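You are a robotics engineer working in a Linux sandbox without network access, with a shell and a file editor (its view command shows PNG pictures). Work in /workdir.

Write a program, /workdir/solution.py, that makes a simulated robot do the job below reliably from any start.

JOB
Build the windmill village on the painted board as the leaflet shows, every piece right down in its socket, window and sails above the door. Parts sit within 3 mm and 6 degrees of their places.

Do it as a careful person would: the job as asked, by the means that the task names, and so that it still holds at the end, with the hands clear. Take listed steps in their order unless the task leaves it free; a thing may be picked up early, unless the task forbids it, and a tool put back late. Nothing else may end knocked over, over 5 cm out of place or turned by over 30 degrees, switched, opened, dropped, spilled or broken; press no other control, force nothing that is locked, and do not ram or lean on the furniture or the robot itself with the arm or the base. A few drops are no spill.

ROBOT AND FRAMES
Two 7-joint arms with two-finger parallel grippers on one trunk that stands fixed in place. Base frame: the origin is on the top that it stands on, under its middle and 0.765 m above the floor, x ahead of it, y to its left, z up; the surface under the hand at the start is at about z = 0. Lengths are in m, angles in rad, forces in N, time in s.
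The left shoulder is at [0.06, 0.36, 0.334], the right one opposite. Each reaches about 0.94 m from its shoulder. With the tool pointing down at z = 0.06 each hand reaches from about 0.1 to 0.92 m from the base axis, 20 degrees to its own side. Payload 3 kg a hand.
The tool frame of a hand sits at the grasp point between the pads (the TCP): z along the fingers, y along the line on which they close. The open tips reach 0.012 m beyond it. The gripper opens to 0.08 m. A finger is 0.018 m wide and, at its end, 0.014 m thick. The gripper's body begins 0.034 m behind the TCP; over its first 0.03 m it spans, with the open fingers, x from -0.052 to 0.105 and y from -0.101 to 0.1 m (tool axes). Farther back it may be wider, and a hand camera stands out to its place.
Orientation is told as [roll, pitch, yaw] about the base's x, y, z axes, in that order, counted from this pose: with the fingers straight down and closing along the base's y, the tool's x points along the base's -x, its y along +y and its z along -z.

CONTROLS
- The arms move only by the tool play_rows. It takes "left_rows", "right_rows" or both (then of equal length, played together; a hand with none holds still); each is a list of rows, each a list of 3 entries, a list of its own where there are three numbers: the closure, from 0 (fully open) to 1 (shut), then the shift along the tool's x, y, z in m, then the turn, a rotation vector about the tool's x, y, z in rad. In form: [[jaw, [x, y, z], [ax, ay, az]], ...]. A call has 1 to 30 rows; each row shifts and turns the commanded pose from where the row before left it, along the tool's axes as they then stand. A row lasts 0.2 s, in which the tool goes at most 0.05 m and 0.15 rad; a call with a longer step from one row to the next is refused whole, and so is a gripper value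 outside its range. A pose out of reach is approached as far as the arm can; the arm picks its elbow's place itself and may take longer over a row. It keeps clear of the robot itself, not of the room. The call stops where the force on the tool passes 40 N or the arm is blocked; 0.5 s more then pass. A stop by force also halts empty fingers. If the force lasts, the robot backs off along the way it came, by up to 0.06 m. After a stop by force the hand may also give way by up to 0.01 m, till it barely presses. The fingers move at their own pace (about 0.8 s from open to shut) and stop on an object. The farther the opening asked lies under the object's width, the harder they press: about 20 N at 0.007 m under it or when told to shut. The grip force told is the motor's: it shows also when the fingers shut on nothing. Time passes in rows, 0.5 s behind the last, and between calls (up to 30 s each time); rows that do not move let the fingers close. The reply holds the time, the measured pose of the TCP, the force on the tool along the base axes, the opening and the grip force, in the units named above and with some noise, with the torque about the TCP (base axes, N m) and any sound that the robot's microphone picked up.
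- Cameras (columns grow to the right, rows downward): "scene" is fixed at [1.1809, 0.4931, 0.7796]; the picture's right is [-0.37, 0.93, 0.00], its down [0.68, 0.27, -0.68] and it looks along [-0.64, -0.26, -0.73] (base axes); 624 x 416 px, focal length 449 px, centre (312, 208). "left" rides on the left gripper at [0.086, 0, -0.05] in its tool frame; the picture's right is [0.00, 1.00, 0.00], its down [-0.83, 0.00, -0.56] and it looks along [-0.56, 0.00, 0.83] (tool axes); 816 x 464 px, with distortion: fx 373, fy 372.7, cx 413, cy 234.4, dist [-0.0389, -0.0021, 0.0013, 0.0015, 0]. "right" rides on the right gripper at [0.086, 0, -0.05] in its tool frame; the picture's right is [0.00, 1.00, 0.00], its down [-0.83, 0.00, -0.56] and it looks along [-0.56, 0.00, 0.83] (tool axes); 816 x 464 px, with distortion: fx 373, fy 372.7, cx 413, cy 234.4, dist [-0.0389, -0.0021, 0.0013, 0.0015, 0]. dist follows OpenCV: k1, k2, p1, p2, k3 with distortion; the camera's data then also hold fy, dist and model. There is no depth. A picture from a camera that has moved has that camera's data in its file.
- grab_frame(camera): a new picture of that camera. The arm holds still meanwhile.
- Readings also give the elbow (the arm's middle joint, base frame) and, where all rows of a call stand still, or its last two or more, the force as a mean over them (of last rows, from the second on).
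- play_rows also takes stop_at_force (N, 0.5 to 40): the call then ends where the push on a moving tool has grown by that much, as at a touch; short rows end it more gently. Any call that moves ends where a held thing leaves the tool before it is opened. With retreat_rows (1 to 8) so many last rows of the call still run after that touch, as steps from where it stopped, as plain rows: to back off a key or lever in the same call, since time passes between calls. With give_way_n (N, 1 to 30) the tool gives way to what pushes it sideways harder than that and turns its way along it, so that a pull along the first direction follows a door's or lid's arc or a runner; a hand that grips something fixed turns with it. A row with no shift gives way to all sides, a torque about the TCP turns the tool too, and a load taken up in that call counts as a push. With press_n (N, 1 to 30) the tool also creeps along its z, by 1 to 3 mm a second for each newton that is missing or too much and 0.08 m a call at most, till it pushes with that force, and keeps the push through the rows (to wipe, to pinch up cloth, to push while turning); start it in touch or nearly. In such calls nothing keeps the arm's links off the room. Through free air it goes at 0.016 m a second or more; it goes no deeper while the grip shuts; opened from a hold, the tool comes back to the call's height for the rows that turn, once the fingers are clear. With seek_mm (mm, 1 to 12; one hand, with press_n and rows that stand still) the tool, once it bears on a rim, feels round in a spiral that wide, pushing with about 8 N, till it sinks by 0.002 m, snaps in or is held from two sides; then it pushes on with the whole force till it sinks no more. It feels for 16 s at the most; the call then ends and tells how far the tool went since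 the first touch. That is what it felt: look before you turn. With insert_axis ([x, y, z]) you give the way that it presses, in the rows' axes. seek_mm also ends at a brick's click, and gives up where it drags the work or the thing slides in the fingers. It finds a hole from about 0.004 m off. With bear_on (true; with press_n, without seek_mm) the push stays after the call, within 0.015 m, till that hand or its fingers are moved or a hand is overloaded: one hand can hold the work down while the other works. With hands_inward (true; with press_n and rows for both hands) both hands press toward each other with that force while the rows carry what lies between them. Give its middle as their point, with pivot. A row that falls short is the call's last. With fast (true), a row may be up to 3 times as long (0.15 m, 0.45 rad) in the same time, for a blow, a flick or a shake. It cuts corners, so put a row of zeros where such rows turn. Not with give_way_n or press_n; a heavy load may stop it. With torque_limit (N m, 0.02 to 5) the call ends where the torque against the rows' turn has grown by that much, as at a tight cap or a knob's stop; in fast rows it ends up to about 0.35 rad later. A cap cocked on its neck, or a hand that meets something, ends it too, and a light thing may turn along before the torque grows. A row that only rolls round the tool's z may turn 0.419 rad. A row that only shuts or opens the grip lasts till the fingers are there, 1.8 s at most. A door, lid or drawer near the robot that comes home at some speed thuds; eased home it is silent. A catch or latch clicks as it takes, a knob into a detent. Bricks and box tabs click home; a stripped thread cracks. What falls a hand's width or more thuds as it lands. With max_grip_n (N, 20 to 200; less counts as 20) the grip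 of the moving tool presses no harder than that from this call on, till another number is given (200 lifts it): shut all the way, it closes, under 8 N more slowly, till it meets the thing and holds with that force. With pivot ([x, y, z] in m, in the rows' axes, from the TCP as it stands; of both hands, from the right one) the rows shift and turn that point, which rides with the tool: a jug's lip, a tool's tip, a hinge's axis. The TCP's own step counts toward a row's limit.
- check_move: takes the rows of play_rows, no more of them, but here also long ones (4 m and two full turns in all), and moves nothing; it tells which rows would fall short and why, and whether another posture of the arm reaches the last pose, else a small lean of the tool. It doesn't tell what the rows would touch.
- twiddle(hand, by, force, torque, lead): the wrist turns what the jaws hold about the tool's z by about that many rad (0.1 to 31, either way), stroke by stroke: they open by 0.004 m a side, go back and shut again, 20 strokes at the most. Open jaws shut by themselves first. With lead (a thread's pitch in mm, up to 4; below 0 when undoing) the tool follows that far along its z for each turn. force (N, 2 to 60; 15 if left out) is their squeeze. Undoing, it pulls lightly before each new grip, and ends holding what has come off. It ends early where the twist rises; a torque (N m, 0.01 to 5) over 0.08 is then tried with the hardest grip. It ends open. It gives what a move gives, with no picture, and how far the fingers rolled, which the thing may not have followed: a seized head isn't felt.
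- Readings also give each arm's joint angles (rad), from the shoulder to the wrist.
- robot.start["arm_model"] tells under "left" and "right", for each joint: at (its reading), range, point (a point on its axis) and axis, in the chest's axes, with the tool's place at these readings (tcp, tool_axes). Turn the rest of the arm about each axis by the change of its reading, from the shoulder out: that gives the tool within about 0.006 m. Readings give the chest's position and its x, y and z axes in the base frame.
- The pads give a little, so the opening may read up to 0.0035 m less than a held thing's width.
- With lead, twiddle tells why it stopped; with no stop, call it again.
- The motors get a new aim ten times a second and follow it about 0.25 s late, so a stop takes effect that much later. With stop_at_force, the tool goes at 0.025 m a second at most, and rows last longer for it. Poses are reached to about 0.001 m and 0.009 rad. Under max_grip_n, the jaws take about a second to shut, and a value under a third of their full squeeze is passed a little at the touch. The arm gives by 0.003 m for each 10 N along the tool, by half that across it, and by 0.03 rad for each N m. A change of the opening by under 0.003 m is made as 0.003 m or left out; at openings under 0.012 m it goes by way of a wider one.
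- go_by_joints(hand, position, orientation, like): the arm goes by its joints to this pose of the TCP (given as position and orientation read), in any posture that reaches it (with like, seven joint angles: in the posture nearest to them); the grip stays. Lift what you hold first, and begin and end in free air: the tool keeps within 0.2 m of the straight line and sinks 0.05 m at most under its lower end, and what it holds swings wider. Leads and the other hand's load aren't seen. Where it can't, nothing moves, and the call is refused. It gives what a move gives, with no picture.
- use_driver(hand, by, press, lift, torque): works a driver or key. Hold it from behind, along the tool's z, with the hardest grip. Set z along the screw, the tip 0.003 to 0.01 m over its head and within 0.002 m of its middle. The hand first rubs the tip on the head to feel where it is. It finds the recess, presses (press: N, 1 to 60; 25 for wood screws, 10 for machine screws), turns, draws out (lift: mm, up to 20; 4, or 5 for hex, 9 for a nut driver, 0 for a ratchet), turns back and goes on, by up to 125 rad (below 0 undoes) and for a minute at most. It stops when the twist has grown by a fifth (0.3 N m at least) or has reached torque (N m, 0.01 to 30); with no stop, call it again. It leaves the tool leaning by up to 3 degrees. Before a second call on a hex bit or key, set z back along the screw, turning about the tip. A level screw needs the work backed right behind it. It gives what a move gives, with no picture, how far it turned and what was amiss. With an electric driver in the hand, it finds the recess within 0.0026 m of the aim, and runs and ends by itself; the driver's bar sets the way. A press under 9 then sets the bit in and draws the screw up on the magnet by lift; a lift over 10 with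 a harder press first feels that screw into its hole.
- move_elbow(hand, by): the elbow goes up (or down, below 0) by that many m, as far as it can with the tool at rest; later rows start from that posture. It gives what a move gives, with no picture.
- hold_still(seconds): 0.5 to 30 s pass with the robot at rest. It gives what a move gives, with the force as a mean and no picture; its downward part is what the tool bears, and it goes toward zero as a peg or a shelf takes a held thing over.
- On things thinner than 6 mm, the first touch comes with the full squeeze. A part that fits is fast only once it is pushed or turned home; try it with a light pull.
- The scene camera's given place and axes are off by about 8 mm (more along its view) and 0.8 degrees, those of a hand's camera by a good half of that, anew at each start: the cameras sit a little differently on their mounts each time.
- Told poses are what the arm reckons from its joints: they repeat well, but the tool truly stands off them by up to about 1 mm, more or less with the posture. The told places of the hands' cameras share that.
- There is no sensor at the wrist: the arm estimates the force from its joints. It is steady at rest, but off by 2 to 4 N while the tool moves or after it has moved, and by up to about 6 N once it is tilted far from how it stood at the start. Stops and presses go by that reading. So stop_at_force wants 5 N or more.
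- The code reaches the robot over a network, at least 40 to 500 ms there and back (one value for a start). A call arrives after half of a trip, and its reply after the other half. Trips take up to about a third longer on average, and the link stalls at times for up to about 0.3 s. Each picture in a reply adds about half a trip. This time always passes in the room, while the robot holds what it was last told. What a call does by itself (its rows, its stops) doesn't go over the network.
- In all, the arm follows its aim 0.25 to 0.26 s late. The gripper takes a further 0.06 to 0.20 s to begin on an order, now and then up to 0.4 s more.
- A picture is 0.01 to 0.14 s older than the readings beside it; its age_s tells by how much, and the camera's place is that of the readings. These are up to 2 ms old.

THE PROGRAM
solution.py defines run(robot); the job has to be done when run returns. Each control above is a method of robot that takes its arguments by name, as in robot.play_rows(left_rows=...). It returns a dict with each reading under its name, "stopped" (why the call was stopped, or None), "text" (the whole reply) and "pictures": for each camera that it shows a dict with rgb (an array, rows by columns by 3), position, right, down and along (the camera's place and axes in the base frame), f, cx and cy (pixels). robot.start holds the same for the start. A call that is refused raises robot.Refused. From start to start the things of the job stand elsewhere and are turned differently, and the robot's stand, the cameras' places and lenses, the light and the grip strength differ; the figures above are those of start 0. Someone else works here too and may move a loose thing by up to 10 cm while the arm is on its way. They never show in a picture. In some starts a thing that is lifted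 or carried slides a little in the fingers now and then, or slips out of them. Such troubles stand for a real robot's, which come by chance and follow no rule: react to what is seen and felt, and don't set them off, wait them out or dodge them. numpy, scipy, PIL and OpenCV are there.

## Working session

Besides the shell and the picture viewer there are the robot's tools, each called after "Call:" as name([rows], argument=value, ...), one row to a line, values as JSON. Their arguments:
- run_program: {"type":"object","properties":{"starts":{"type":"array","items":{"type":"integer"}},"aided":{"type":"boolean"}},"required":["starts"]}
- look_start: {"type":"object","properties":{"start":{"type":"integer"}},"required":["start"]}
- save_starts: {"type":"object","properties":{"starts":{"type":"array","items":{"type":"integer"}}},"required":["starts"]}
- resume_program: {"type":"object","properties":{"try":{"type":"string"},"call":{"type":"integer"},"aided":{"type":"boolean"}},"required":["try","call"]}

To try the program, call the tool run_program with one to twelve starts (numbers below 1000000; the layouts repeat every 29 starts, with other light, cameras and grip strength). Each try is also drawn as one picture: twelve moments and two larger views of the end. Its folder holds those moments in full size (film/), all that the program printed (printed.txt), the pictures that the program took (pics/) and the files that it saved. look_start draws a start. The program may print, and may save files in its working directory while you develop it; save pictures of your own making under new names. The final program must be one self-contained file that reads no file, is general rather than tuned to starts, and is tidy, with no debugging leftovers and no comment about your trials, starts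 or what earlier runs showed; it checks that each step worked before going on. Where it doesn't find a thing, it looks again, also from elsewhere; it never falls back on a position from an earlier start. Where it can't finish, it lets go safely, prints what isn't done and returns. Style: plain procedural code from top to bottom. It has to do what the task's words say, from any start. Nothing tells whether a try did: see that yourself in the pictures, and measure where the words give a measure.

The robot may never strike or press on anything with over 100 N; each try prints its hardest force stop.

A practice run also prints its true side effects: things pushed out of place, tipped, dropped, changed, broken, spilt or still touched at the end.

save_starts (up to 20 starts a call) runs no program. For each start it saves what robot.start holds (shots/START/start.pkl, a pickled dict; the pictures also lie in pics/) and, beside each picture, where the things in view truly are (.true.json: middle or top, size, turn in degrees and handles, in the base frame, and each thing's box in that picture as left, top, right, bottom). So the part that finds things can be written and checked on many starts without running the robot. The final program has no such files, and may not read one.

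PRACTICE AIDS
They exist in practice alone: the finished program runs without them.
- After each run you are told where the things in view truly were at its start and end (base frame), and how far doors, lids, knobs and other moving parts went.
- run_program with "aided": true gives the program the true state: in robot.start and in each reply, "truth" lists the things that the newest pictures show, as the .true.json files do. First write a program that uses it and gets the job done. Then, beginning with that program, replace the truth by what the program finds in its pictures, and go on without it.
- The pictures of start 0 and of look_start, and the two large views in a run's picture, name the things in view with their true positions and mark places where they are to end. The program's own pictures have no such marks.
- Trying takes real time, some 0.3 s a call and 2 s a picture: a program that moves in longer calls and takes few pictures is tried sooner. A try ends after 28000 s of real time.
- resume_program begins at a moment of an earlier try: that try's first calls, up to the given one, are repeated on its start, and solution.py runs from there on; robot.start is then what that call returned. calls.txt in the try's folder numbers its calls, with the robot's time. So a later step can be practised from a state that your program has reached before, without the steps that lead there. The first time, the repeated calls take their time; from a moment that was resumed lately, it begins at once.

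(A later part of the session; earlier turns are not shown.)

```bash
cd /workdir && cat src/a_geom.py src/b_kin.py src/c_models.py src/c_pieces.py
```

```text
"""Builds the windmill village: finds the pieces with the hand cameras and sets them in the leaflet's order."""
import itertools

import cv2
import numpy as np
from scipy.optimize import least_squares
from scipy.spatial import ConvexHull, cKDTree
from scipy.spatial.transform import Rotation

MM = 0.001
DEG = np.pi / 180
HANDS = ("left", "right")
X, Y, Z = np.eye(3)
inv = np.linalg.inv
norm = np.linalg.norm


# ---------------------------------------------------------------- poses (4 x 4 matrices)

def pose(axes=np.eye(3), place=(0, 0, 0)):
    T = np.eye(4)
    T[:3, :3] = axes
    T[:3, 3] = place
    return T


def shift(by):
    return pose(place=by)


def turn(vector):
    return pose(cv2.Rodrigues(np.array(vector, float))[0])


def motion(six):
    """The pose made of a shift and a rotation vector."""
    return shift(six[:3]) @ turn(six[3:6])


def turn_of(T):
    return Rotation.from_matrix(T[:3, :3]).as_rotvec()


def carry(T, points):
    """Points moved by one pose or by a stack of poses."""
    moved = np.asarray(points) @ np.swapaxes(T[..., :3, :3], -1, -2)
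    return moved + (T[:3, 3] if T.ndim == 2 else T[..., None, :3, 3])


def unit(v):
    return v / (norm(v, axis=-1, keepdims=True) + 1e-12)


def turns(axis, angles):
    """Rotation matrices about the coordinate axis with that number."""
    i, j = (axis + 1) % 3, (axis + 2) % 3
    R = np.zeros(np.shape(angles) + (3, 3))
    R[..., axis, axis] = 1
    R[..., i, i] = R[..., j, j] = np.cos(angles)
    R[..., j, i] = np.sin(angles)
    R[..., i, j] = -R[..., j, i]
    return R


def turned_up(up):
    """The least turn that makes a direction point up."""
    return turn(unit(np.cross(up + 1e-7 * X, Z)) * np.arccos(np.clip(up[2], -1, 1)))


def sphere(count):
    z, around = np.linspace(-1, 1, 2 * count + 1)[1::2], np.arange(count) * np.pi * (3 - np.sqrt(5))
    return np.c_[np.sqrt(1 - z * z) * np.cos(around), np.sqrt(1 - z * z) * np.sin(around), z]


def thin_out(points, cell):
    """Indices that keep one point in each cube of that size."""
    keys = np.floor(points / cell + 0.37).astype(np.int64) @ np.array([1 << 40, 1 << 20, 1])
    return np.unique(keys, return_index=True)[1]


def at_most(indices, count):
    return indices[np.linspace(0, len(indices) - 1, min(count, len(indices))).astype(int)]


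# ---------------------------------------------------------------- the arms' kinematics and bulk

FINGERS_DOWN = np.diag([-1.0, 1.0, -1.0])
SHOULDER = {"left": np.array([0.06, 0.36, 0.334]), "right": np.array([0.06, -0.36, 0.334])}
JOINT_SIGN = {"left": np.array([-1, 1, -1, 1, -1, 1, -1]), "right": np.ones(7)}
JOINT_LOW = np.array([-2.862, -1.727, -2.862, 0.105, -2.862, -0.575, -3.647])
JOINT_HIGH = np.array([2.862, 1.727, 2.862, 3.036, 2.862, 3.124, 2.076])
UPPER_ARM = np.array([0.0825, 0, 0.316])
FOREARM = np.array([-0.0825, 0, 0.384])
WRIST = np.array([-0.088, 0, 0.207])
OPEN = 0.08

# Balls that cover an arm: the joint they ride behind, their place in its frame, their radius.
ARM_BALLS = np.array([
    (1, 0, 0.065, 0, 0.068), (1, 0, -0.065, 0, 0.068), (0, 0, -0.04, -0.07, 0.065),
    (1, 0, 0.035, 0.08, 0.065), (1, 0, 0, 0.16, 0.062), (2, 0.02, 0.02, 0.25, 0.065),
    (3, 0, 0.05, 0, 0.064), (3, 0, -0.05, 0, 0.064), (3, -0.06, -0.02, 0.06, 0.065),
    (3, -0.0825, 0, 0.14, 0.06), (4, 0, 0.04, -0.17, 0.055), (4, 0, 0.075, -0.09, 0.05),
    (4, 0, 0.07, 0, 0.06), (5, 0, 0, 0, 0.056), (5, -0.088, 0, -0.015, 0.052),
    (5, -0.088, 0, 0.035, 0.047), (5, -0.088, 0, 0.065, 0.047)])


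def link_frames(hand, joints):
    """The frames behind the seven joints, the last one at the TCP, for one posture or a stack."""
    q = np.asarray(joints) * JOINT_SIGN[hand]
    frames = np.zeros(q.shape + (4, 4))
    R, p = np.eye(3), SHOULDER[hand]
    for k, axis in enumerate((2, 1, 2, 1, 2, 1, 2)):
        p = p + R @ {3: UPPER_ARM, 4: FOREARM, 6: WRIST}.get(k, np.zeros(3))
        R = R @ turns(axis, q[..., k])
        frames[..., k, :3, :3], frames[..., k, :3, 3], frames[..., k, 3, 3] = R, p, 1
    return frames


def tool_at(hand, joints):
    return link_frames(hand, joints)[..., 6, :, :]


def arm_balls(frames):
    riding = frames[..., ARM_BALLS[:, 0].astype(int), :, :]
    return np.einsum("...kij,kj->...ki", riding[..., :3, :3], ARM_BALLS[:, 1:4]) + riding[..., :3, 3]


def postures(hand, tools, samples=100):
    """All postures for a stack of tool poses, the last joint sampled: (index of the pose, joints)."""
    rolls = np.linspace(JOINT_LOW[6] + 0.1, JOINT_HIGH[6] - 0.1, samples) * JOINT_SIGN[hand][6]
    index, q7, branch = (g.ravel() for g in np.meshgrid(np.arange(len(tools)), rolls, (1, -1), indexing="ij"))
    R = tools[index, :3, :3] @ turns(2, -q7)
    wrist = tools[index, :3, 3] - SHOULDER[hand] - R @ WRIST
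    a, b = norm(UPPER_ARM), norm(FOREARM)
    bend = ((wrist ** 2).sum(1) - a * a - b * b) / (2 * a * b)
    q4 = np.arcsin(UPPER_ARM[0] / a) - np.arcsin(FOREARM[0] / b) + np.arccos(np.clip(bend, -1, 1))
    in_forearm = turns(1, -q4) @ UPPER_ARM + FOREARM
    in_wrist = np.einsum("nij,ni->nj", R, wrist)
    ratio = in_forearm[:, 2] / np.hypot(in_wrist[:, 0], in_wrist[:, 2])
    ok = (abs(bend) < 0.985) & (abs(ratio) < 1)
    index, q7, branch, R, q4, in_forearm, in_wrist, ratio = (
        v[ok] for v in (index, q7, branch, R, q4, in_forearm, in_wrist, ratio))
    q6 = branch * np.arccos(ratio) - np.arctan2(in_wrist[:, 0], in_wrist[:, 2])
    between = np.einsum("nij,nj->ni", turns(1, q6), in_wrist)
    q5 = np.arctan2(0, in_forearm[:, 0]) - np.arctan2(between[:, 1], between[:, 0])
    R = R @ turns(1, -q6) @ turns(2, -q5) @ turns(1, -q4)
    q1, q3 = np.arctan2(R[:, 1, 2], R[:, 0, 2]), np.arctan2(R[:, 2, 1], -R[:, 2, 0])
    q2 = np.arccos(np.clip(R[:, 2, 2], -1, 1))
    q = np.vstack([np.c_[q1, q2, q3, q4, q5, q6, q7], np.c_[q1 + np.pi, -q2, q3 + np.pi, q4, q5, q6, q7]])
    q[:, :6] = (q[:, :6] + np.pi) % (2 * np.pi) - np.pi
    q *= JOINT_SIGN[hand]
    ok = ((q > JOINT_LOW + 0.04) & (q < JOINT_HIGH - 0.04)).all(1)
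    return np.tile(index, 2)[ok], q[ok]


def strain(joints):
    """How awkward postures are: near a joint's end, stretched out, or with the elbow swung aside."""
    room = np.minimum(joints - JOINT_LOW, JOINT_HIGH - joints)
    return (2 * (np.clip(1 - room / 0.35, 0, 1) ** 2).sum(-1) + 4 * np.clip(1.1 - joints[..., 3], 0, 1) ** 2
            + 0.25 * joints[..., 2] ** 2 + 0.1 * joints[..., 4] ** 2 + 0.1 * joints[..., 0] ** 2
            + (np.sin(joints[..., 1]) * np.sin(joints[..., 2])) ** 2)


# ---------------------------------------------------------------- the kit, as convex solids (sizes in mm)

COLOURS = {"stone": (188, 175, 148), "sand": (185, 165, 120), "blue": (72, 112, 195), "tile": (185, 90, 70),
           "wood": (110, 78, 62), "bark": (78, 60, 52), "cypress": (60, 96, 64), "olive": (122, 150, 110),
           "grey": (98, 94, 97), "white": (210, 213, 215), "lawn": (76, 93, 50), "water": (40, 50, 62)}
ROUND = 24


def solid(points, colour="grey"):
    """The convex hull of points: its planes, its edges with their two faces, and its triangles."""
    points = np.array(points, float) * MM
    hull = ConvexHull(points)
    normals = hull.equations[:, :3]
    edges = [(*points[np.delete(hull.simplices[i], k)], normals[i], normals[j])
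             for i, row in enumerate(hull.neighbors) for k, j in enumerate(row)
             if i < j and normals[i] @ normals[j] < 0.99999]
    planes = hull.equations[np.unique(hull.equations.round(5), axis=0, return_index=True)[1]]
    return {"planes": planes.astype(np.float32), "edges": np.array(edges), "triangles": points[hull.simplices],
            "normals": normals, "corners": points[hull.vertices], "colour": COLOURS[colour]}


def box(xs, ys, zs):
    return np.array(list(itertools.product(xs, ys, zs)), float)


def lathe(profile, sides=24, span=None):
    """Points of a (radius, height) profile turned about z."""
    angles = (np.arange(sides) if span is None else np.array(span)) * 2 * np.pi / sides
    return np.array([(r * np.cos(a), r * np.sin(a), z) for r, z in profile for a in angles])


def ring(profile, colour):
    return [solid(lathe(profile, 24, (k, k + 1)), colour) for k in range(24)]


def egg(middle, radii, pitch=0):
    ball = lathe([(np.sin(a), np.cos(a)) for a in np.linspace(0.2, np.pi - 0.2, 6)], 10)
    return (ball * radii * 1.03) @ turns(1, pitch * DEG).T + middle


def slab(outline, ys):
    """Points of an (x, z) outline drawn out along y."""
    return [(x, y, z) for x, z in outline for y in ys]


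def arched(half, foot, top, ys):
    arc = [(half * np.cos(a), top - half + half * np.sin(a)) for a in np.linspace(0, np.pi, 7)]
    return slab(arc + [(-half, foot), (half, foot)], ys)


AXLE_MOUTH = shift((0, -33.7 * MM, 29 * MM)) @ turn(X * 80 * DEG)


def tower_foot():
    return [solid(lathe([(28, 0), (29, 1), (29, 10), (27.4, 52)]), "stone"),
            *ring([(20.5, 52), (27.4, 52), (27.1, 60), (22.2, 60), (20.5, 58.4)], "stone"),
            solid(box((-8.9, 8.9), (-39, -26), (0, 14)), "stone"),
            solid(arched(9.4, 14, 43.5, (-29.1, -25)), "white"), solid(arched(7.6, 14, 41.5, (-29.5, -25)), "blue")]


def tower_top():
    return [solid(lathe([(19, 0), (20, 1), (20, 8)]), "stone"), solid(lathe([(27.2, 8), (25.9, 42)]), "stone"),
            *ring([(20.5, 42), (25.9, 42), (25.6, 49.9), (22.2, 49.9), (20.5, 48.4)], "stone"),
            solid(arched(6.8, 17.2, 36.8, (-27.5, -23)), "white"), solid(arched(4.9, 19.3, 34.7, (-27.9, -23)), "blue")]


def mill_roof():
    block = carry(AXLE_MOUTH, box((-8.6, 8.6), (-8.7, 8.5), (-26, 0)) * MM) / MM
    hole = carry(AXLE_MOUTH, lathe([(3.5, -1), (3.5, 0.15)], 12) * MM) / MM
    return [solid(lathe([(19, 0), (20, 1), (20, 8)]), "bark"),
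            solid(lathe([(28.5, 8), (28.5, 18.7), (1.2, 52)]), "tile"), solid(block, "wood"), solid(hole, "bark")]


def cypress(height):
    profile = zip((5.6, 10, 12.5, 13.3, 12.7, 11.2, 7.8, 4.8, 1.2), (0, 0.06, 0.15, 0.3, 0.48, 0.66, 0.83, 0.95, 1))
    return [solid(lathe([(3, 0), (4, 1), (4, 16)], 12), "bark"),
            solid(lathe([(r, 14.2 + share * (height - 14.2)) for r, share in profile], 16), "cypress")]


def olive_tree():
    crown = [(24.7 * np.sin(a), 50.8 + 16.6 * np.cos(a)) for a in np.linspace(0.15, np.pi - 0.15, 10)]
    return [solid(lathe([(3, 0), (4, 1), (4, 21)], 12), "bark"), solid(lathe([(4, 21), (8.5, 37)], 12), "bark"),
            solid(lathe(crown, 20), "olive")]


def sail_cross():
    solids = [solid(lathe([(2.2, 0), (3, 1), (3, 21)], 12), "bark"),
              solid(lathe([(7, 19.5), (8, 20.5), (8, 43.3), (7, 44.3)], 16), "wood")]
    bars = [box((6, 74), (-1.5, 1.5), (29.2, 32.6)), box((20.4, 73.4), (19.6, 21), (29.9, 31.9))]
    bars += [box((x - 0.5, x + 0.5), (1.5, 19.6), (30.1, 31.7)) for x in np.linspace(20.9, 72.9, 7)]
    return solids + [solid(bar @ turns(2, a * DEG).T, "wood") for a in (45, 135, 225, 315) for bar in bars]


def stone_well():
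    return [solid(lathe([(15, 0), (16, 1), (16, 22)]), "stone"), solid(lathe([(11, 21), (11, 22.2)]), "water"),
            *ring([(11, 22), (16, 22), (16, 29), (11, 29)], "stone"),
            *ring([(11, 29), (17, 29), (17, 32), (11, 32)], "stone")]


def well_roof():
    solids = [solid([(x, y, z) for x in (-29, 29) for y, z in ((-15, 55), (15, 55), (15, 60.6), (0, 68.4), (-15, 60.6))], "wood"),
              solid(lathe([(2.8, -22), (2.8, 22)], 10)[:, ::-1] + (0, 0, 45), "bark")]
    for side in (-1, 1):
        leg = np.vstack([box((-3, 3), (-3, 3), (1, 55)), box((-2.2, 2.2), (-2.2, 2.2), (0,))])
        tiles = [(x, side * y, z) for x in (-29, 29) for y, z in ((0, 68.4), (0, 71.5), (16, 63.2), (15, 60.6))]
        solids += [solid(leg + (25 * side, 0, 0), "wood"), solid(tiles, "tile")]
    return solids


def stone_bridge():
    xs = (-30, -18, -16, -12, -6, 0, 6, 12, 16, 18, 30)
    under = {x: 9 + 11 * np.sqrt(max(0, 1 - (x / 18) ** 2)) for x in xs}
    deck = {x: 27 - 9 * (x / 30) ** 2 for x in xs}
    solids = []
    for ends in zip(xs, xs[1:]):
        pier = max(map(abs, ends)) == 30
        solids.append(solid(slab([(x, z) for x in ends for z in (0 if pier else under[x], deck[x])], (-12, 12)), "sand"))
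        solids += [solid(slab([(x, deck[x] + rise) for x in ends for rise in (0, 4)], ys), "sand")
                   for ys in ((-12, -9), (9, 12))]
    return solids


def clay_donkey():
    plinth = [(x, side * y, z) for x, y in ((-23, 9.7), (12, 9.7), (23, 3.8)) for side in (-1, 1) for z in (0, 12)]
    solids = [solid(plinth, "lawn"), solid(egg((-3, 0, 34), (16.2, 7, 7.5)), "grey"),
              solid(egg((13.4, 0, 41.5), (8.5, 4, 4.5), -50), "grey"), solid(egg((21, 0, 45.3), (7.2, 3.8, 4), 25), "grey"),
              solid(egg((26.6, 0, 42.1), (3, 3, 3)), "white")]
    for side in (-1, 1):
        solids += [solid(egg((-2.8, 7 * side, 37.1), (7.6, 4.6, 8)), "white"),
                   solid(egg((16.2, 3 * side, 53.3), (2, 1.3, 5.3), -12), "grey")]
        solids += [solid(lathe([(2, 12), (2, 32)], 10) + (x, 4 * side, 0), "grey") for x in (-12.5, 7.5)]
    return solids


def outside_of(shape, points):
    """For each point and each solid of a shape, how far the point lies beyond the solid's planes."""
    planes = shape["planes"]
    return np.maximum.reduceat(points.astype(np.float32) @ planes[:, :3].T + planes[:, 3], shape["first"], axis=1)


def joined(solids):
    return {"planes": np.vstack([s["planes"] for s in solids]),
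            "first": np.cumsum([0] + [len(s["planes"]) for s in solids[:-1]]),
            "corners": np.vstack([s["corners"] for s in solids])}


def skin_points(body, spacing):
    """Points spread over a solid, each with its normal."""
    a, b, c = body["triangles"].transpose(1, 0, 2)
    face = np.repeat(np.arange(len(a)), np.ceil(2 * norm(np.cross(b - a, c - a), axis=1) / spacing ** 2).astype(int))
    u, v = np.sort(np.random.default_rng(0).random((2, len(face), 1)), axis=0)
    points = u * a[face] + (v - u) * b[face] + (1 - v) * c[face]
    return np.c_[points, body["normals"][face]][thin_out(points, spacing)]


def shape_of(solids):
    """A piece's solids together with samples of their outer skin and of their outer edges."""
    shape = joined(solids)
    skin, rims = [], []
    for k, body in enumerate(solids):
        rim = np.array([np.r_[a + (b - a) * (i + 0.5) / count, unit(b - a), left, right]
                        for a, b, left, right in body["edges"]
                        for count in [round(norm(b - a) / (1.8 * MM))] for i in range(count)])
        for samples, kept in ((skin_points(body, 1.2 * MM), skin), (rim, rims)):
            free = np.delete(outside_of(shape, samples[:, :3]), k, axis=1).min(1) > 0.05 * MM
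            kept.append(np.c_[samples[free], np.tile(body["colour"], (free.sum(), 1))])
    shape["points"], shape["normals"], shape["colours"] = np.hsplit(np.random.default_rng(0).permutation(np.vstack(skin)), 3)
    shape["rims"] = np.vstack(rims).reshape(-1, 5, 3)
    shape["tree"] = cKDTree(shape["points"])
    shape["middle"] = (shape["corners"].min(0) + shape["corners"].max(0)) / 2
    shape["radius"] = norm(shape["corners"] - shape["middle"], axis=1).max()
    return shape


def round_pinches(*rings):
    """Pinches (middle, closing direction, width, cost) all round a piece, from (height, width, cost)."""
    return [((0, 0, z), turns(2, a * DEG) @ X, width, cost) for z, width, cost in rings for a in range(0, 180, 15)]


def grasps_of(pinches):
    """All the ways to hold a piece: the tool's poses in the piece's frame, the widths and the costs."""
    leans = [(turn(Y * a * DEG) @ shift(Z * reach * MM), extra) for a in np.arange(0, 360, 7.5)
             for reach, extra in ((4, 0.1), (0, 0), (-3, 0.1), (-6, 0.4), (-8.5, 1))]
    stack, extras = (np.array(column) for column in zip(*leans))
    grasps = [(pose(np.c_[np.cross(Z, side * across), side * across, -Z], np.array(middle) * MM) @ stack,
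               np.full(len(stack), width * MM), cost + extras) for middle, across, width, cost in pinches for side in (1, -1)]
    return [np.concatenate(column) for column in zip(*grasps)]


UPS = cKDTree(np.vstack([sphere(3000), np.eye(3), -np.eye(3)]))


def tumbling(solids, hull):
    """For each direction that may point up in a piece, its centre's height and the direction it tips over to."""
    bulk = np.array([ConvexHull(body["corners"]).volume for body in solids])
    centre = bulk @ np.array([body["corners"].mean(0) for body in solids]) / bulk.sum()
    heights = ((centre - hull) @ UPS.data.T).max(0)
    near = UPS.query(UPS.data, 19)[1]
    lower = near[np.arange(UPS.n), (heights[near] + 0.1 * MM * (np.arange(19) > 0)).argmin(1)]
    for _ in range(8):
        lower = lower[lower]
    return heights, lower


def comes_to_rest(shape, up):
    return UPS.data[shape["rest"][UPS.query(up)[1]]]


def piece(solids, mouth, alike, pinches, on=None, depth=8.7, mark=None):
    """A piece with what it stands on, its socket's mouth and depth, and in how many turns it looks alike."""
    shape = shape_of(solids)
    mouth = mouth if np.ndim(mouth) == 2 else shift(np.array(mouth) * MM)
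    shape.update(on=on, seat=mouth @ shift(-Z * depth * MM), depth=depth * MM, alike=alike, mark=mark,
                 hull=shape["corners"][ConvexHull(shape["corners"]).vertices])
    shape["ragged"] = any(body["colour"] in (COLOURS["cypress"], COLOURS["olive"]) for body in solids)
    shape["grasps"], shape["widths"], shape["costs"] = grasps_of(pinches)
    shape["heights"], shape["rest"] = tumbling(solids, shape["hull"])
    return shape


TREES = ("tall cypress", "short cypress", "olive tree")


def build_kit():
    """The pieces in the leaflet's order."""
    return {
        "tower foot": piece(tower_foot(), (-45, 40, 0), 1, round_pinches((47, 55, 0), (14, 58, 2)), mark="blue"),
        "tower top": piece(tower_top(), (0, 0, 60), 1, round_pinches((39, 53, 0), (16, 54, 2)), "tower foot", 8, "blue"),
        "mill roof": piece(mill_roof(), (0, 0, 50), 1, round_pinches((13.5, 57, 0)), "tower top", 8, "wood"),
        "tall cypress": piece(cypress(125), (22, 68, 0), ROUND, round_pinches((52, 26, 0), (72, 25, 0.2), (92, 21, 0.5))),
        "short cypress": piece(cypress(85), (-103, 66, 0), ROUND, round_pinches((40, 26, 0), (50, 25, 0.1), (60, 23, 0.5))),
        "olive tree": piece(olive_tree(), (95, 50, 0), ROUND, round_pinches((51, 49, 0), (9, 8, 1))),
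        "sail cross": piece(sail_cross(), AXLE_MOUTH, 4, round_pinches((41, 16, 0), (9, 6, 1)), "mill roof", 19),
        "stone well": piece(stone_well(), (-83, -48, 0), ROUND, round_pinches((28, 34, 0), (8, 32, 2))),
        "well roof": piece(well_roof(), (-83, -48, 0), 2, [((0, 0, 62), X, 58, 0), ((0, 0, 59), Y, 31, 1.5)]),
        "stone bridge": piece(stone_bridge(), (58, -45, 0), 2,
                              [((0, 0, 25), Y, 24, 0), ((0, 0, 19), X, 60, 1), ((0, 0, 11), X, 60, 1)]),
        "donkey": piece(clay_donkey(), (-11, -50, 0), 1, [((-2.8, 0, 37), Y, 23, 0), ((0, 0, 6), X, 46, 1)]
                        + [((5, 0, 38), turns(2, a * DEG) @ X, 49, 1.5 + abs(a) / 10) for a in (-20, -10, 0, 10, 20)])}
```

```bash
cd /workdir && cat src/d_fit.py src/e_room.py
```

```text
# ---------------------------------------------------------------- pictures, and fitting a shape to them

def project(view, points):
    """Pixels and depths of base-frame points."""
    local = (points - view["pose"][:3, 3]) @ view["pose"][:3, :3]
    depth = np.maximum(local[..., 2], 1e-4)
    return local[..., :2] / depth[..., None] * view["lens"].diagonal()[:2] + view["lens"][:2, 2], depth


def rays(view, pixels):
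    flat = (pixels - view["lens"][:2, 2]) / view["lens"].diagonal()[:2]
    return np.concatenate([flat, np.ones(flat.shape[:-1] + (1,))], -1) @ view["pose"][:3, :3].T


def within(view, pixels, border):
    return ((pixels > border) & (pixels < np.array(view["image"].shape[1::-1]) - 1 - border)).all(-1)


def sample(image, pixels):
    """The image at a two-dimensional table of pixel places."""
    return cv2.remap(image, pixels.astype(np.float32), None, cv2.INTER_LINEAR, borderMode=cv2.BORDER_REPLICATE)


def tint(rgb):
    """Colours as redness, blueness and brightness, on a log scale."""
    log = np.log(np.asarray(rgb, np.float32) + 12)
    return np.stack([log[..., 0] - log[..., 1], log[..., 2] - log[..., 1], log[..., 1]], -1)


def likeness(seen, painted):
    """How well seen colours go with painted ones, from 0 to 1, allowing for light and shade."""
    off = (tint(seen) - tint(painted)) / np.float32([0.17, 0.22, 0.6])
    return np.exp(-0.5 * (off ** 2).sum(-1))


def hidden_by(shape, T, eye, points):
    """Which points a shape at pose T hides from the eye."""
    back = inv(T)
    eye, points = carry(back, eye), carry(back, points)
    middle = shape["corners"].mean(0)
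    way = unit(points - eye)
    near = norm(np.cross(way, middle - eye), axis=1) < norm(shape["corners"] - middle, axis=1).max()
    planes = shape["planes"]
    slope = way[near].astype(np.float32) @ planes[:, :3].T
    slope[slope == 0] = 1e-9
    crossing = -(planes[:, :3] @ eye + planes[:, 3]).astype(np.float32) / slope
    enters = np.maximum.reduceat(np.where(slope < 0, crossing, 0), shape["first"], axis=1)
    leaves = np.minimum.reduceat(np.where(slope > 0, crossing, 9), shape["first"], axis=1)
    hidden = np.zeros(len(points), bool)
    hidden[near] = (np.minimum(leaves, norm(points[near] - eye, axis=1)[:, None]) - enters > 0.15 * MM).any(1)
    return hidden


def in_sight(view, points, blockers):
    seen = within(view, project(view, points)[0], 4)
    for shape, T in blockers + view["fingers"]:
        seen[seen] = ~hidden_by(shape, T, view["pose"][:3, 3], points[seen])
    return seen


def outline(view, shape, T, others, count):
    """Samples of the silhouette and the sharp edges that a view shows of a shape at pose T."""
    rims = shape["rims"]
    to_eye = unit(carry(inv(T), view["pose"][:3, 3]) - rims[:, 0])
    facing = np.einsum("nkj,nj->nk", rims[:, 2:4], to_eye)
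    border = facing[:, 0] * facing[:, 1] < 0
    sharp = (facing.min(1) > 0.15) & ((rims[:, 2] * rims[:, 3]).sum(1) < 0.75)
    chosen = at_most(np.flatnonzero(border | sharp), 2 * count)
    chosen = at_most(chosen[in_sight(view, carry(T, rims[chosen, 0]), [(shape, T)] + others)], count)
    return rims[chosen], border[chosen]


def edge_marks(view, rims, border, T, reach):
    """Across each outline sample, the likeliest image edges within reach (pixels), with their weights."""
    points = carry(T, rims[:, 0])
    pixels = project(view, points)[0]
    along = unit(project(view, points + 1e-4 * rims[:, 1] @ T[:3, :3].T)[0] - pixels)
    across = along[:, ::-1] * (1, -1)
    outward = project(view, points + 1e-4 * (rims[:, 2] + rims[:, 3]) @ T[:3, :3].T)[0] - pixels
    across[(across * outward).sum(1) < 0] *= -1
    steps = np.arange(-reach - 2, reach + 2.1, 0.5)
    line = pixels[:, None] + steps[:, None] * across[:, None]
    strip = sum(sample(view["image"], line + k * along[:, None]).astype(np.float32) for k in (-2, -1, 0, 1, 2)) / 5
    strip *= view["gain"]
    slope = norm(strip[:, 5:-3] - strip[:, 3:-5], axis=2) / np.sqrt(strip[:, 4:-4].mean((1, 2)) + 20)[:, None]
    weight = slope ** 2 / (slope ** 2 + 0.5 ** 2) * np.sqrt(slope / (slope.max(1, keepdims=True) + 1e-6))
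    inner, outer = likeness(strip[:, 1:-7], rims[:, None, 4]), likeness(strip[:, 8:], rims[:, None, 4])
    weight *= np.where(border[:, None], (0.3 + 0.7 * np.sqrt(inner)) * (1 - 0.5 * outer), 0.6)
    left, mid, right = slope[:, :-2], slope[:, 1:-1], slope[:, 2:]
    weight = weight[:, 1:-1] * ((mid > left) & (mid >= right))
    offset = steps[5:-5] + np.clip(0.25 * (right - left) / np.maximum(2 * mid - left - right, 1e-6), -0.25, 0.25)
    best = np.argsort(-weight, axis=1)[:, :4]
    return {"view": view, "points": rims[:, 0], "border": border, "pixels": pixels, "across": across,
            "offset": np.take_along_axis(offset, best, 1), "weight": np.take_along_axis(weight, best, 1)}


def belief(T, frame, shifts, angles):
    """A pose that is expected, with its spreads (mm, degrees) along and about the axes of a frame."""
    return {"pose": T, "frame": frame, "spread": np.r_[np.ones(3) * shifts * MM, np.ones(3) * angles * DEG]}


def loose_belief(shape, T, shifts=5, angles=10):
    return belief(T, shift(carry(T, shape["middle"])), shifts, angles)


def departure(prior, T):
    """How far a pose lies from an expected one, in the belief's frame."""
    change = inv(prior["frame"]) @ T @ inv(prior["pose"]) @ prior["frame"]
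    return np.r_[change[:3, 3], turn_of(change)]


def fit_edges(shape, T, views, prior, others=(), reaches=(10, 5, 3)):
    """Moves a shape until its outline lies on the edges in all views: (pose, share of outline found).

    With several views each may slide by a fraction of a pixel, as the told camera poses are not exact."""
    frame, count = prior["frame"], len(views)
    slack = np.zeros(1 + 2 * count)
    stiffness = 1 / np.r_[prior["spread"], 1.5 if shape["ragged"] else 0.3, np.full(2 * count, 0.7 if count > 1 else 0.01)] ** 2
    found = [np.zeros(1)]
    for reach in reaches:
        outlines = [outline(view, shape, T, list(others), 260) for view in views]
        marks = [(k, edge_marks(views[k], *seen, T, reach)) for k, seen in enumerate(outlines) if len(seen[0]) > 12]
        if not marks:
            return T, 0.0
        for blur in np.geomspace(reach / 2, max(0.6, reach / 6), 6):
            normal = np.diag(stiffness)
            pull = -stiffness * np.r_[departure(prior, T), slack]
            found = []
            for k, mark in marks:
                view, across = mark["view"], mark["across"]
                points = carry(T, mark["points"])
                pixels, depth = project(view, points)
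                now = ((pixels + slack[1 + 2 * k:3 + 2 * k] - mark["pixels"]) * across).sum(1) + slack[0] * mark["border"]
                gap = mark["offset"] - now[:, None]
                share = mark["weight"] * np.exp(-0.5 * (gap / blur) ** 2)
                share /= share.sum(1, keepdims=True) + 0.15
                gain = np.c_[across * view["lens"][0, 0], -((pixels - view["lens"][:2, 2]) * across).sum(1)]
                gain = gain / depth[:, None] @ view["pose"][:3, :3].T @ frame[:3, :3]
                rows = np.zeros((len(points), len(pull)))
                rows[:, :3], rows[:, 3:6] = gain, np.cross(carry(inv(frame), points), gain)
                rows[:, 6], rows[:, 7 + 2 * k:9 + 2 * k] = mark["border"], across
                normal += rows.T @ (rows * share.sum(1)[:, None]) / (2.5 * blur) ** 2
                pull += rows.T @ (share * gap).sum(1) / (2.5 * blur) ** 2
                found.append((np.minimum(1, mark["weight"] / 0.25) * np.exp(-0.5 * (gap / 1.0) ** 2)).max(1))
            step = np.linalg.solve(normal, pull)
            T = frame @ motion(step) @ inv(frame) @ T
            slack += step[6:]
    return T, float(np.concatenate(found).mean())


def colour_match(shape, T, views, others=(), only=None):
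    """How well the skin in sight has its paint's colour: (mean likeness, samples seen)."""
    chosen = np.arange(400) if only is None else np.flatnonzero((shape["colours"] == COLOURS[only]).all(1))[:40]
    points, normals = carry(T, shape["points"][chosen]), shape["normals"][chosen] @ T[:3, :3].T
    scores = [np.zeros(0)]
    for view in views:
        seen = (unit(view["pose"][:3, 3] - points) * normals).sum(1) > 0.25
        seen[seen] = in_sight(view, points[seen], [(shape, T)] + list(others))
        if seen.any():
            rgb = sample(view["image"], project(view, points[seen])[0][None])[0] * view["gain"]
            scores.append(likeness(rgb, shape["colours"][chosen][seen]))
    scores = np.concatenate(scores)
    return scores.sum() / max(1, len(scores)), len(scores)


def best_fit(shape, views, prior, others, chance, starts):
    """The best of several fits that begin round the expected pose: (pose, score from 0 to 1)."""
    fits = []
    for k in range(starts):
        start = prior["frame"] @ motion(chance.normal(0, prior["spread"]) * (k > 0)) @ inv(prior["frame"]) @ prior["pose"]
        T, edges = fit_edges(shape, start, views, prior, others)
        score = 0.75 * edges + 0.25 * colour_match(shape, T, views, others)[0]
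        fits.append((score - 0.004 * ((departure(prior, T) / prior["spread"]) ** 2).sum(), T, score))
    return max(fits, key=lambda fit: fit[0])[1:]


def find_patch(image, patch, corner, reach):
    """How far from its expected corner (column, row) an image shows a patch, or None."""
    low = np.maximum(0, np.subtract(corner, reach))
    high = np.add(corner, reach + len(patch))
    scores = cv2.matchTemplate(image[low[1]:high[1], low[0]:high[0]], patch, cv2.TM_CCOEFF_NORMED)
    _, top, _, (a, b) = cv2.minMaxLoc(scores)
    if not (0.7 < top < 1.001 and 0 < a < scores.shape[1] - 1 and 0 < b < scores.shape[0] - 1):
        return None
    before, after = np.array([scores[b, a - 1], scores[b - 1, a]]), np.array([scores[b, a + 1], scores[b + 1, a]])
    return low + (a, b) - corner + (after - before) / (2 * (2 * top - after - before) + 1e-9)


def fit_points(view, prior, places, pixels):
    """The pose that brings places on a thing to these pixels, or None if too few of them agree."""
    def moved(x):
        return prior["frame"] @ motion(x * prior["spread"]) @ inv(prior["frame"]) @ prior["pose"]

    def misses(x):
        return project(view, carry(moved(x), places))[0] - pixels

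    if len(places) < 14:
        return None
    x = np.zeros(6)
    for scale in (8, 2, 0.5):
        x = least_squares(lambda x: np.r_[misses(x).ravel(), 0.3 * x], x, loss="cauchy", f_scale=scale).x
    return moved(x) if (norm(misses(x), axis=1) < 1.2).sum() >= max(14, 0.4 * len(places)) else None


def follow_skin(shape, T, before, view, prior):
    """The pose in a view of a piece that an earlier view shows at pose T, by the pattern on its skin; or None."""
    points, normals = carry(T, shape["points"]), shape["normals"] @ T[:3, :3].T
    chosen = np.flatnonzero((unit(before["pose"][:3, 3] - points) * normals).sum(1) > 0.1)
    chosen = chosen[in_sight(before, points[chosen], [(shape, T)])]
    pixels = project(before, points[chosen])[0]
    cells = np.rint(pixels).astype(int)
    region = np.zeros(before["image"].shape[:2], np.uint8)
    region[cells[:, 1], cells[:, 0]] = 1
    region = cv2.erode(cv2.dilate(region, np.ones((11, 11))), np.ones((27, 27)), borderValue=0)
    inner = np.flatnonzero(region[cells[:, 1], cells[:, 0]])
    old, new = (cv2.GaussianBlur(grey, (0, 0), 0.8) - cv2.GaussianBlur(grey, (0, 0), 3)
                for grey in (tint(each["image"])[..., 2] for each in (before, view)))
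    pairs = []
    for k in at_most(inner[thin_out(np.c_[pixels, np.zeros(len(pixels))][inner], 7)], 200):
        column, row = cells[k] - 7
        found = find_patch(new, old[row:row + 15, column:column + 15], (column, row), 35)
        if found is not None:
            pairs.append(np.r_[shape["points"][chosen[k]], pixels[k] + found])
    return fit_points(view, prior, *np.hsplit(np.reshape(pairs, (-1, 5)), [3]))


# ---------------------------------------------------------------- keeping clear of things

def crust(hulls, spacing):
    """Points on the faces and edges of convex hulls."""
    solids = [solid(hull) for hull in hulls]
    edges = [np.linspace(a, b, int(norm(b - a) / spacing) + 2) for s in solids for a, b, _, _ in s["edges"]]
    points = np.vstack([s["corners"] for s in solids] + edges + [skin_points(s, spacing)[:, :3] for s in solids])
    return points[thin_out(points, spacing)]


HAND_HULLS = [np.vstack([box((-19, 19), (-98, 98), (-34,)), box((-21, 21), (-103, 103), (-45, -110))]),
              box((-52, -28), (-17, 17), (-46, -86)), lathe([(34, -88), (45, -112), (45, -150)], 12),
              slab([(86, -47), (107, -66), (90, -87), (68, -68)], (-18, 18)),
              slab([(20, -86), (20, -100), (80, -80), (76, -68)], (-7, 7)), box((-28, 28), (-96, 96), (-112, -150))]
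FINGER_HULLS = [box((-9, 9), (0, 14.5), (12, -9)),
                np.vstack([box((-9, 9), (2, 15), (-9,)), box((-10.5, 10.5), (6, 27), (-24, -34))])]
HAND_FINE, HAND_COARSE = crust(HAND_HULLS, 8 * MM), crust(HAND_HULLS, 15 * MM)
FINGER_FINE, FINGER_COARSE = crust(FINGER_HULLS, 4 * MM), crust(FINGER_HULLS, 12 * MM)
FINGER = joined([solid(hull) for hull in FINGER_HULLS])
POST_BALLS = np.array([(0, 0, 0.03, 0.06), (-0.02, 0, 0.1, 0.09)] + [(0, 0, z, 0.045) for z in np.arange(0.2, 0.9, 0.06)])


def both_fingers(points, opening):
    """One finger's points as both fingers', for one opening or for an array of them."""
    moved = points + np.multiply.outer(opening / 2, Y)[..., None, :]
    return np.concatenate([moved, moved * (1, -1, 1)], -2)


def relief(points, cell, spreads, floor=0.0):
    """A height map of points, in layers that are widened by so many cells."""
    corner = points[:, :2].min(0) - (max(spreads) + 2) * cell
    cells = ((points[:, :2] - corner) / cell).astype(int)
    heights = np.full(cells.max(0) + max(spreads) + 3, floor, np.float32)
    np.maximum.at(heights, tuple(cells.T), points[:, 2].astype(np.float32))
    discs = [(np.hypot(*np.mgrid[-n:n + 1, -n:n + 1]) < n + 0.5).astype(np.uint8) for n in spreads]
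    return {"corner": corner, "cell": cell, "layers": [cv2.dilate(heights, disc) for disc in discs]}


def above(heights, layer, points):
    """How high points lie over a layer of a height map."""
    grid = heights["layers"][layer]
    i, j = (np.clip(((points[..., k] - heights["corner"][k]) / heights["cell"]).astype(int), 0, grid.shape[k] - 1)
            for k in (0, 1))
    return points[..., 2] - grid[i, j]


def surroundings(job, without=None):
    """Height maps of all that is known to be on the table, but for one piece."""
    points = [job["clutter"], job["tall"], carry(job["board"], BOARD_POINTS)]
    points += [carry(T, job["kit"][name]["points"]) for name, T in job["poses"].items() if name != without]
    points = np.vstack(points)
    return {"fine": relief(points, 2 * MM, (0, 1, 3, 6)), "coarse": relief(points, 10 * MM, (2, 5, 8))}


def joints_of(job, hand):
    return np.array(job["reading"][hand + "_joint angles"])


def gap_to_balls(points, middles, radii):
    """For stacks of points and of balls, the distance from each point to the nearest ball."""
    squares = ((points ** 2).sum(-1)[..., None] + (middles ** 2).sum(-1)[..., None, :]
               - 2 * points @ np.swapaxes(middles, -1, -2))
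    return (np.sqrt(np.maximum(squares, 0)) - radii).min(-1)


def gap_to_robot(job, hand, points):
    """The distance from points to the pedestals of both arms, to the post and to the other arm."""
    other = HANDS[hand == "left"]
    frames = link_frames(other, joints_of(job, other))
    on_hand = [(0, -0.07, -0.07), (0, 0.07, -0.07), (0, 0, -0.04), (0.07, 0, -0.07)]
    middles = np.vstack([arm_balls(frames), carry(frames[6], on_hand), POST_BALLS[:, :3]])
    gap = gap_to_balls(points, middles, np.r_[ARM_BALLS[:, 4], [0.07] * 4, POST_BALLS[:, 3]] + 0.02)
    for shoulder in SHOULDER.values():
        pedestal = np.interp(points[..., 2], (0, 0.14, 0.33, 0.4), (0.076, 0.057, 0.057, -0.1))
        gap = np.minimum(gap, norm(points[..., :2] - shoulder[:2], axis=-1) - pedestal)
    return gap


def arm_gap(job, hand, joints, room, carried):
    """For a stack of postures, the least gap between the arm and the room, or the robot and itself."""
    frames = link_frames(hand, joints)
    balls, radii = arm_balls(frames), ARM_BALLS[:, 4]
    points = carry(frames[:, 6], carried)
    gaps = [above(room["coarse"], k, balls[:, 4:]) - np.sqrt(np.maximum(0, radii[4:] ** 2 - aside ** 2))
            for k, aside in enumerate((0, 0.015, 0.045))]
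    gaps += [gap_to_robot(job, hand, balls[:, 5:]) - radii[5:], gap_to_robot(job, hand, points),
             gap_to_balls(points, balls[:, :12], radii[:12]),
             gap_to_balls(balls[:, 11:], balls[:, :4], radii[:4]) - radii[11:]]
    return np.hstack(gaps).min(1)


def hand_points(opening, shape=None, held=None):
    """Points that cover a hand, its fingers and a piece that it holds, in the tool's frame."""
    points = [HAND_COARSE, both_fingers(FINGER_COARSE, np.float64(opening))]
    if shape:
        points.append(carry(held, shape["points"][thin_out(shape["points"], 10 * MM)]))
    return np.vstack(points)


def carried_points(job, hand):
    held = job["held"]
    load = (job["kit"][held["name"]], held["pose"]) if held and held["hand"] == hand else ()
    return hand_points(job["reading"][hand + "_width"], *load)


def in_free_air(tools, room, carried):
    return above(room["fine"], 3, carry(tools, carried)).min(-1) > 0.012


def best_posture(job, hand, tools, costs, room, near=None, carried=HAND_COARSE, gap=0.025):
    """The cheapest clear posture for any of the tool poses: (index of the pose, joints), or None."""
    index, joints = postures(hand, tools)
    cost = np.asarray(costs)[index] + strain(joints)
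    cost += 0.2 * norm(joints - joints_of(job, hand), axis=1) if near is None else 3 * norm(joints - near, axis=1)
    order = np.argsort(cost)[:3000]
    for first in range(0, len(order), 60):
        batch = order[first:first + 60]
        clear = batch[arm_gap(job, hand, joints[batch], room, carried) > gap]
        if len(clear):
            return index[clear[0]], joints[clear[0]]
    return None


def leg_is_clear(job, hand, start, end, room, carried):
    """Whether a straight line of joints keeps its distance, or at least comes no nearer than it begins."""
    joints = np.linspace(start, end, int(norm(end - start) / 0.03) + 3)
    for every in (8, 1):
        if not in_free_air(tool_at(hand, joints[1:-1:every]), room, carried).all():
            return False
        gaps = arm_gap(job, hand, joints[::2 * every], room, carried)
        if gaps.min() < min(0.012, gaps[0] - 0.002):
            return False
    return True


def route(job, hand, goal, room, detour):
    """Postures that lead to the goal through free air, each in a straight line of joints from the last."""
    start, carried = joints_of(job, hand), carried_points(job, hand)
    if not detour and leg_is_clear(job, hand, start, goal, room, carried):
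        return [goal]
    stops = []
    for joints, rise in itertools.product((start, goal), (0.05, 0.12, 0.22)):
        T = tool_at(hand, joints)
        outward = unit((T[:3, 3] - SHOULDER[hand]) * (1, 1, 0))
        raised = np.array([shift(rise * (Z + k * outward)) @ T for k in (0, -0.5, 0.5)])
        found = best_posture(job, hand, raised, (0, 0.2, 0.2), room, joints, carried)
        if found:
            stops.append(found[1])
    for round_ in range(5):
        shares = job["chance"].random((24, 1))
        random = start + shares * (goal - start) + job["chance"].normal(0, 0.15 + 0.12 * round_, (24, 7))
        random += job["chance"].random((24, 1)) * ((0, -0.2, 0, 2.0, 0, 1.3, 0) - random) * (0, 1, 0.5, 1, 0, 1, 0)
        random = np.clip(random, JOINT_LOW + 0.1, JOINT_HIGH - 0.1)
        tools = tool_at(hand, random)
        good = in_free_air(tools, room, carried) & (arm_gap(job, hand, random, room, carried) > 0.03)
        stops += list(random[good & (tools[:, 2, 3] < 0.65) & (tools[:, 0, 3] > 0)])
        nodes = np.array([start, goal] + stops)
        lengths = norm(nodes[:, None] - nodes, axis=2) + 0.2
        queue = [(lengths[0, k] + lengths[k, 1], [0, k]) for k in range(2, len(nodes))]
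        reached = {0}
        while queue:
            queue.sort(reverse=True)
            estimate, path = queue.pop()
            last = path[-1]
            if last in reached or not leg_is_clear(job, hand, nodes[path[-2]], nodes[last], room, carried):
                continue
            if last == 1:
                return list(nodes[path[1:]])
            reached.add(last)
            queue += [(estimate - lengths[last, 1] + lengths[last, k] + lengths[k, 1], path + [k])
                      for k in range(len(nodes)) if k not in reached]
    return None
```

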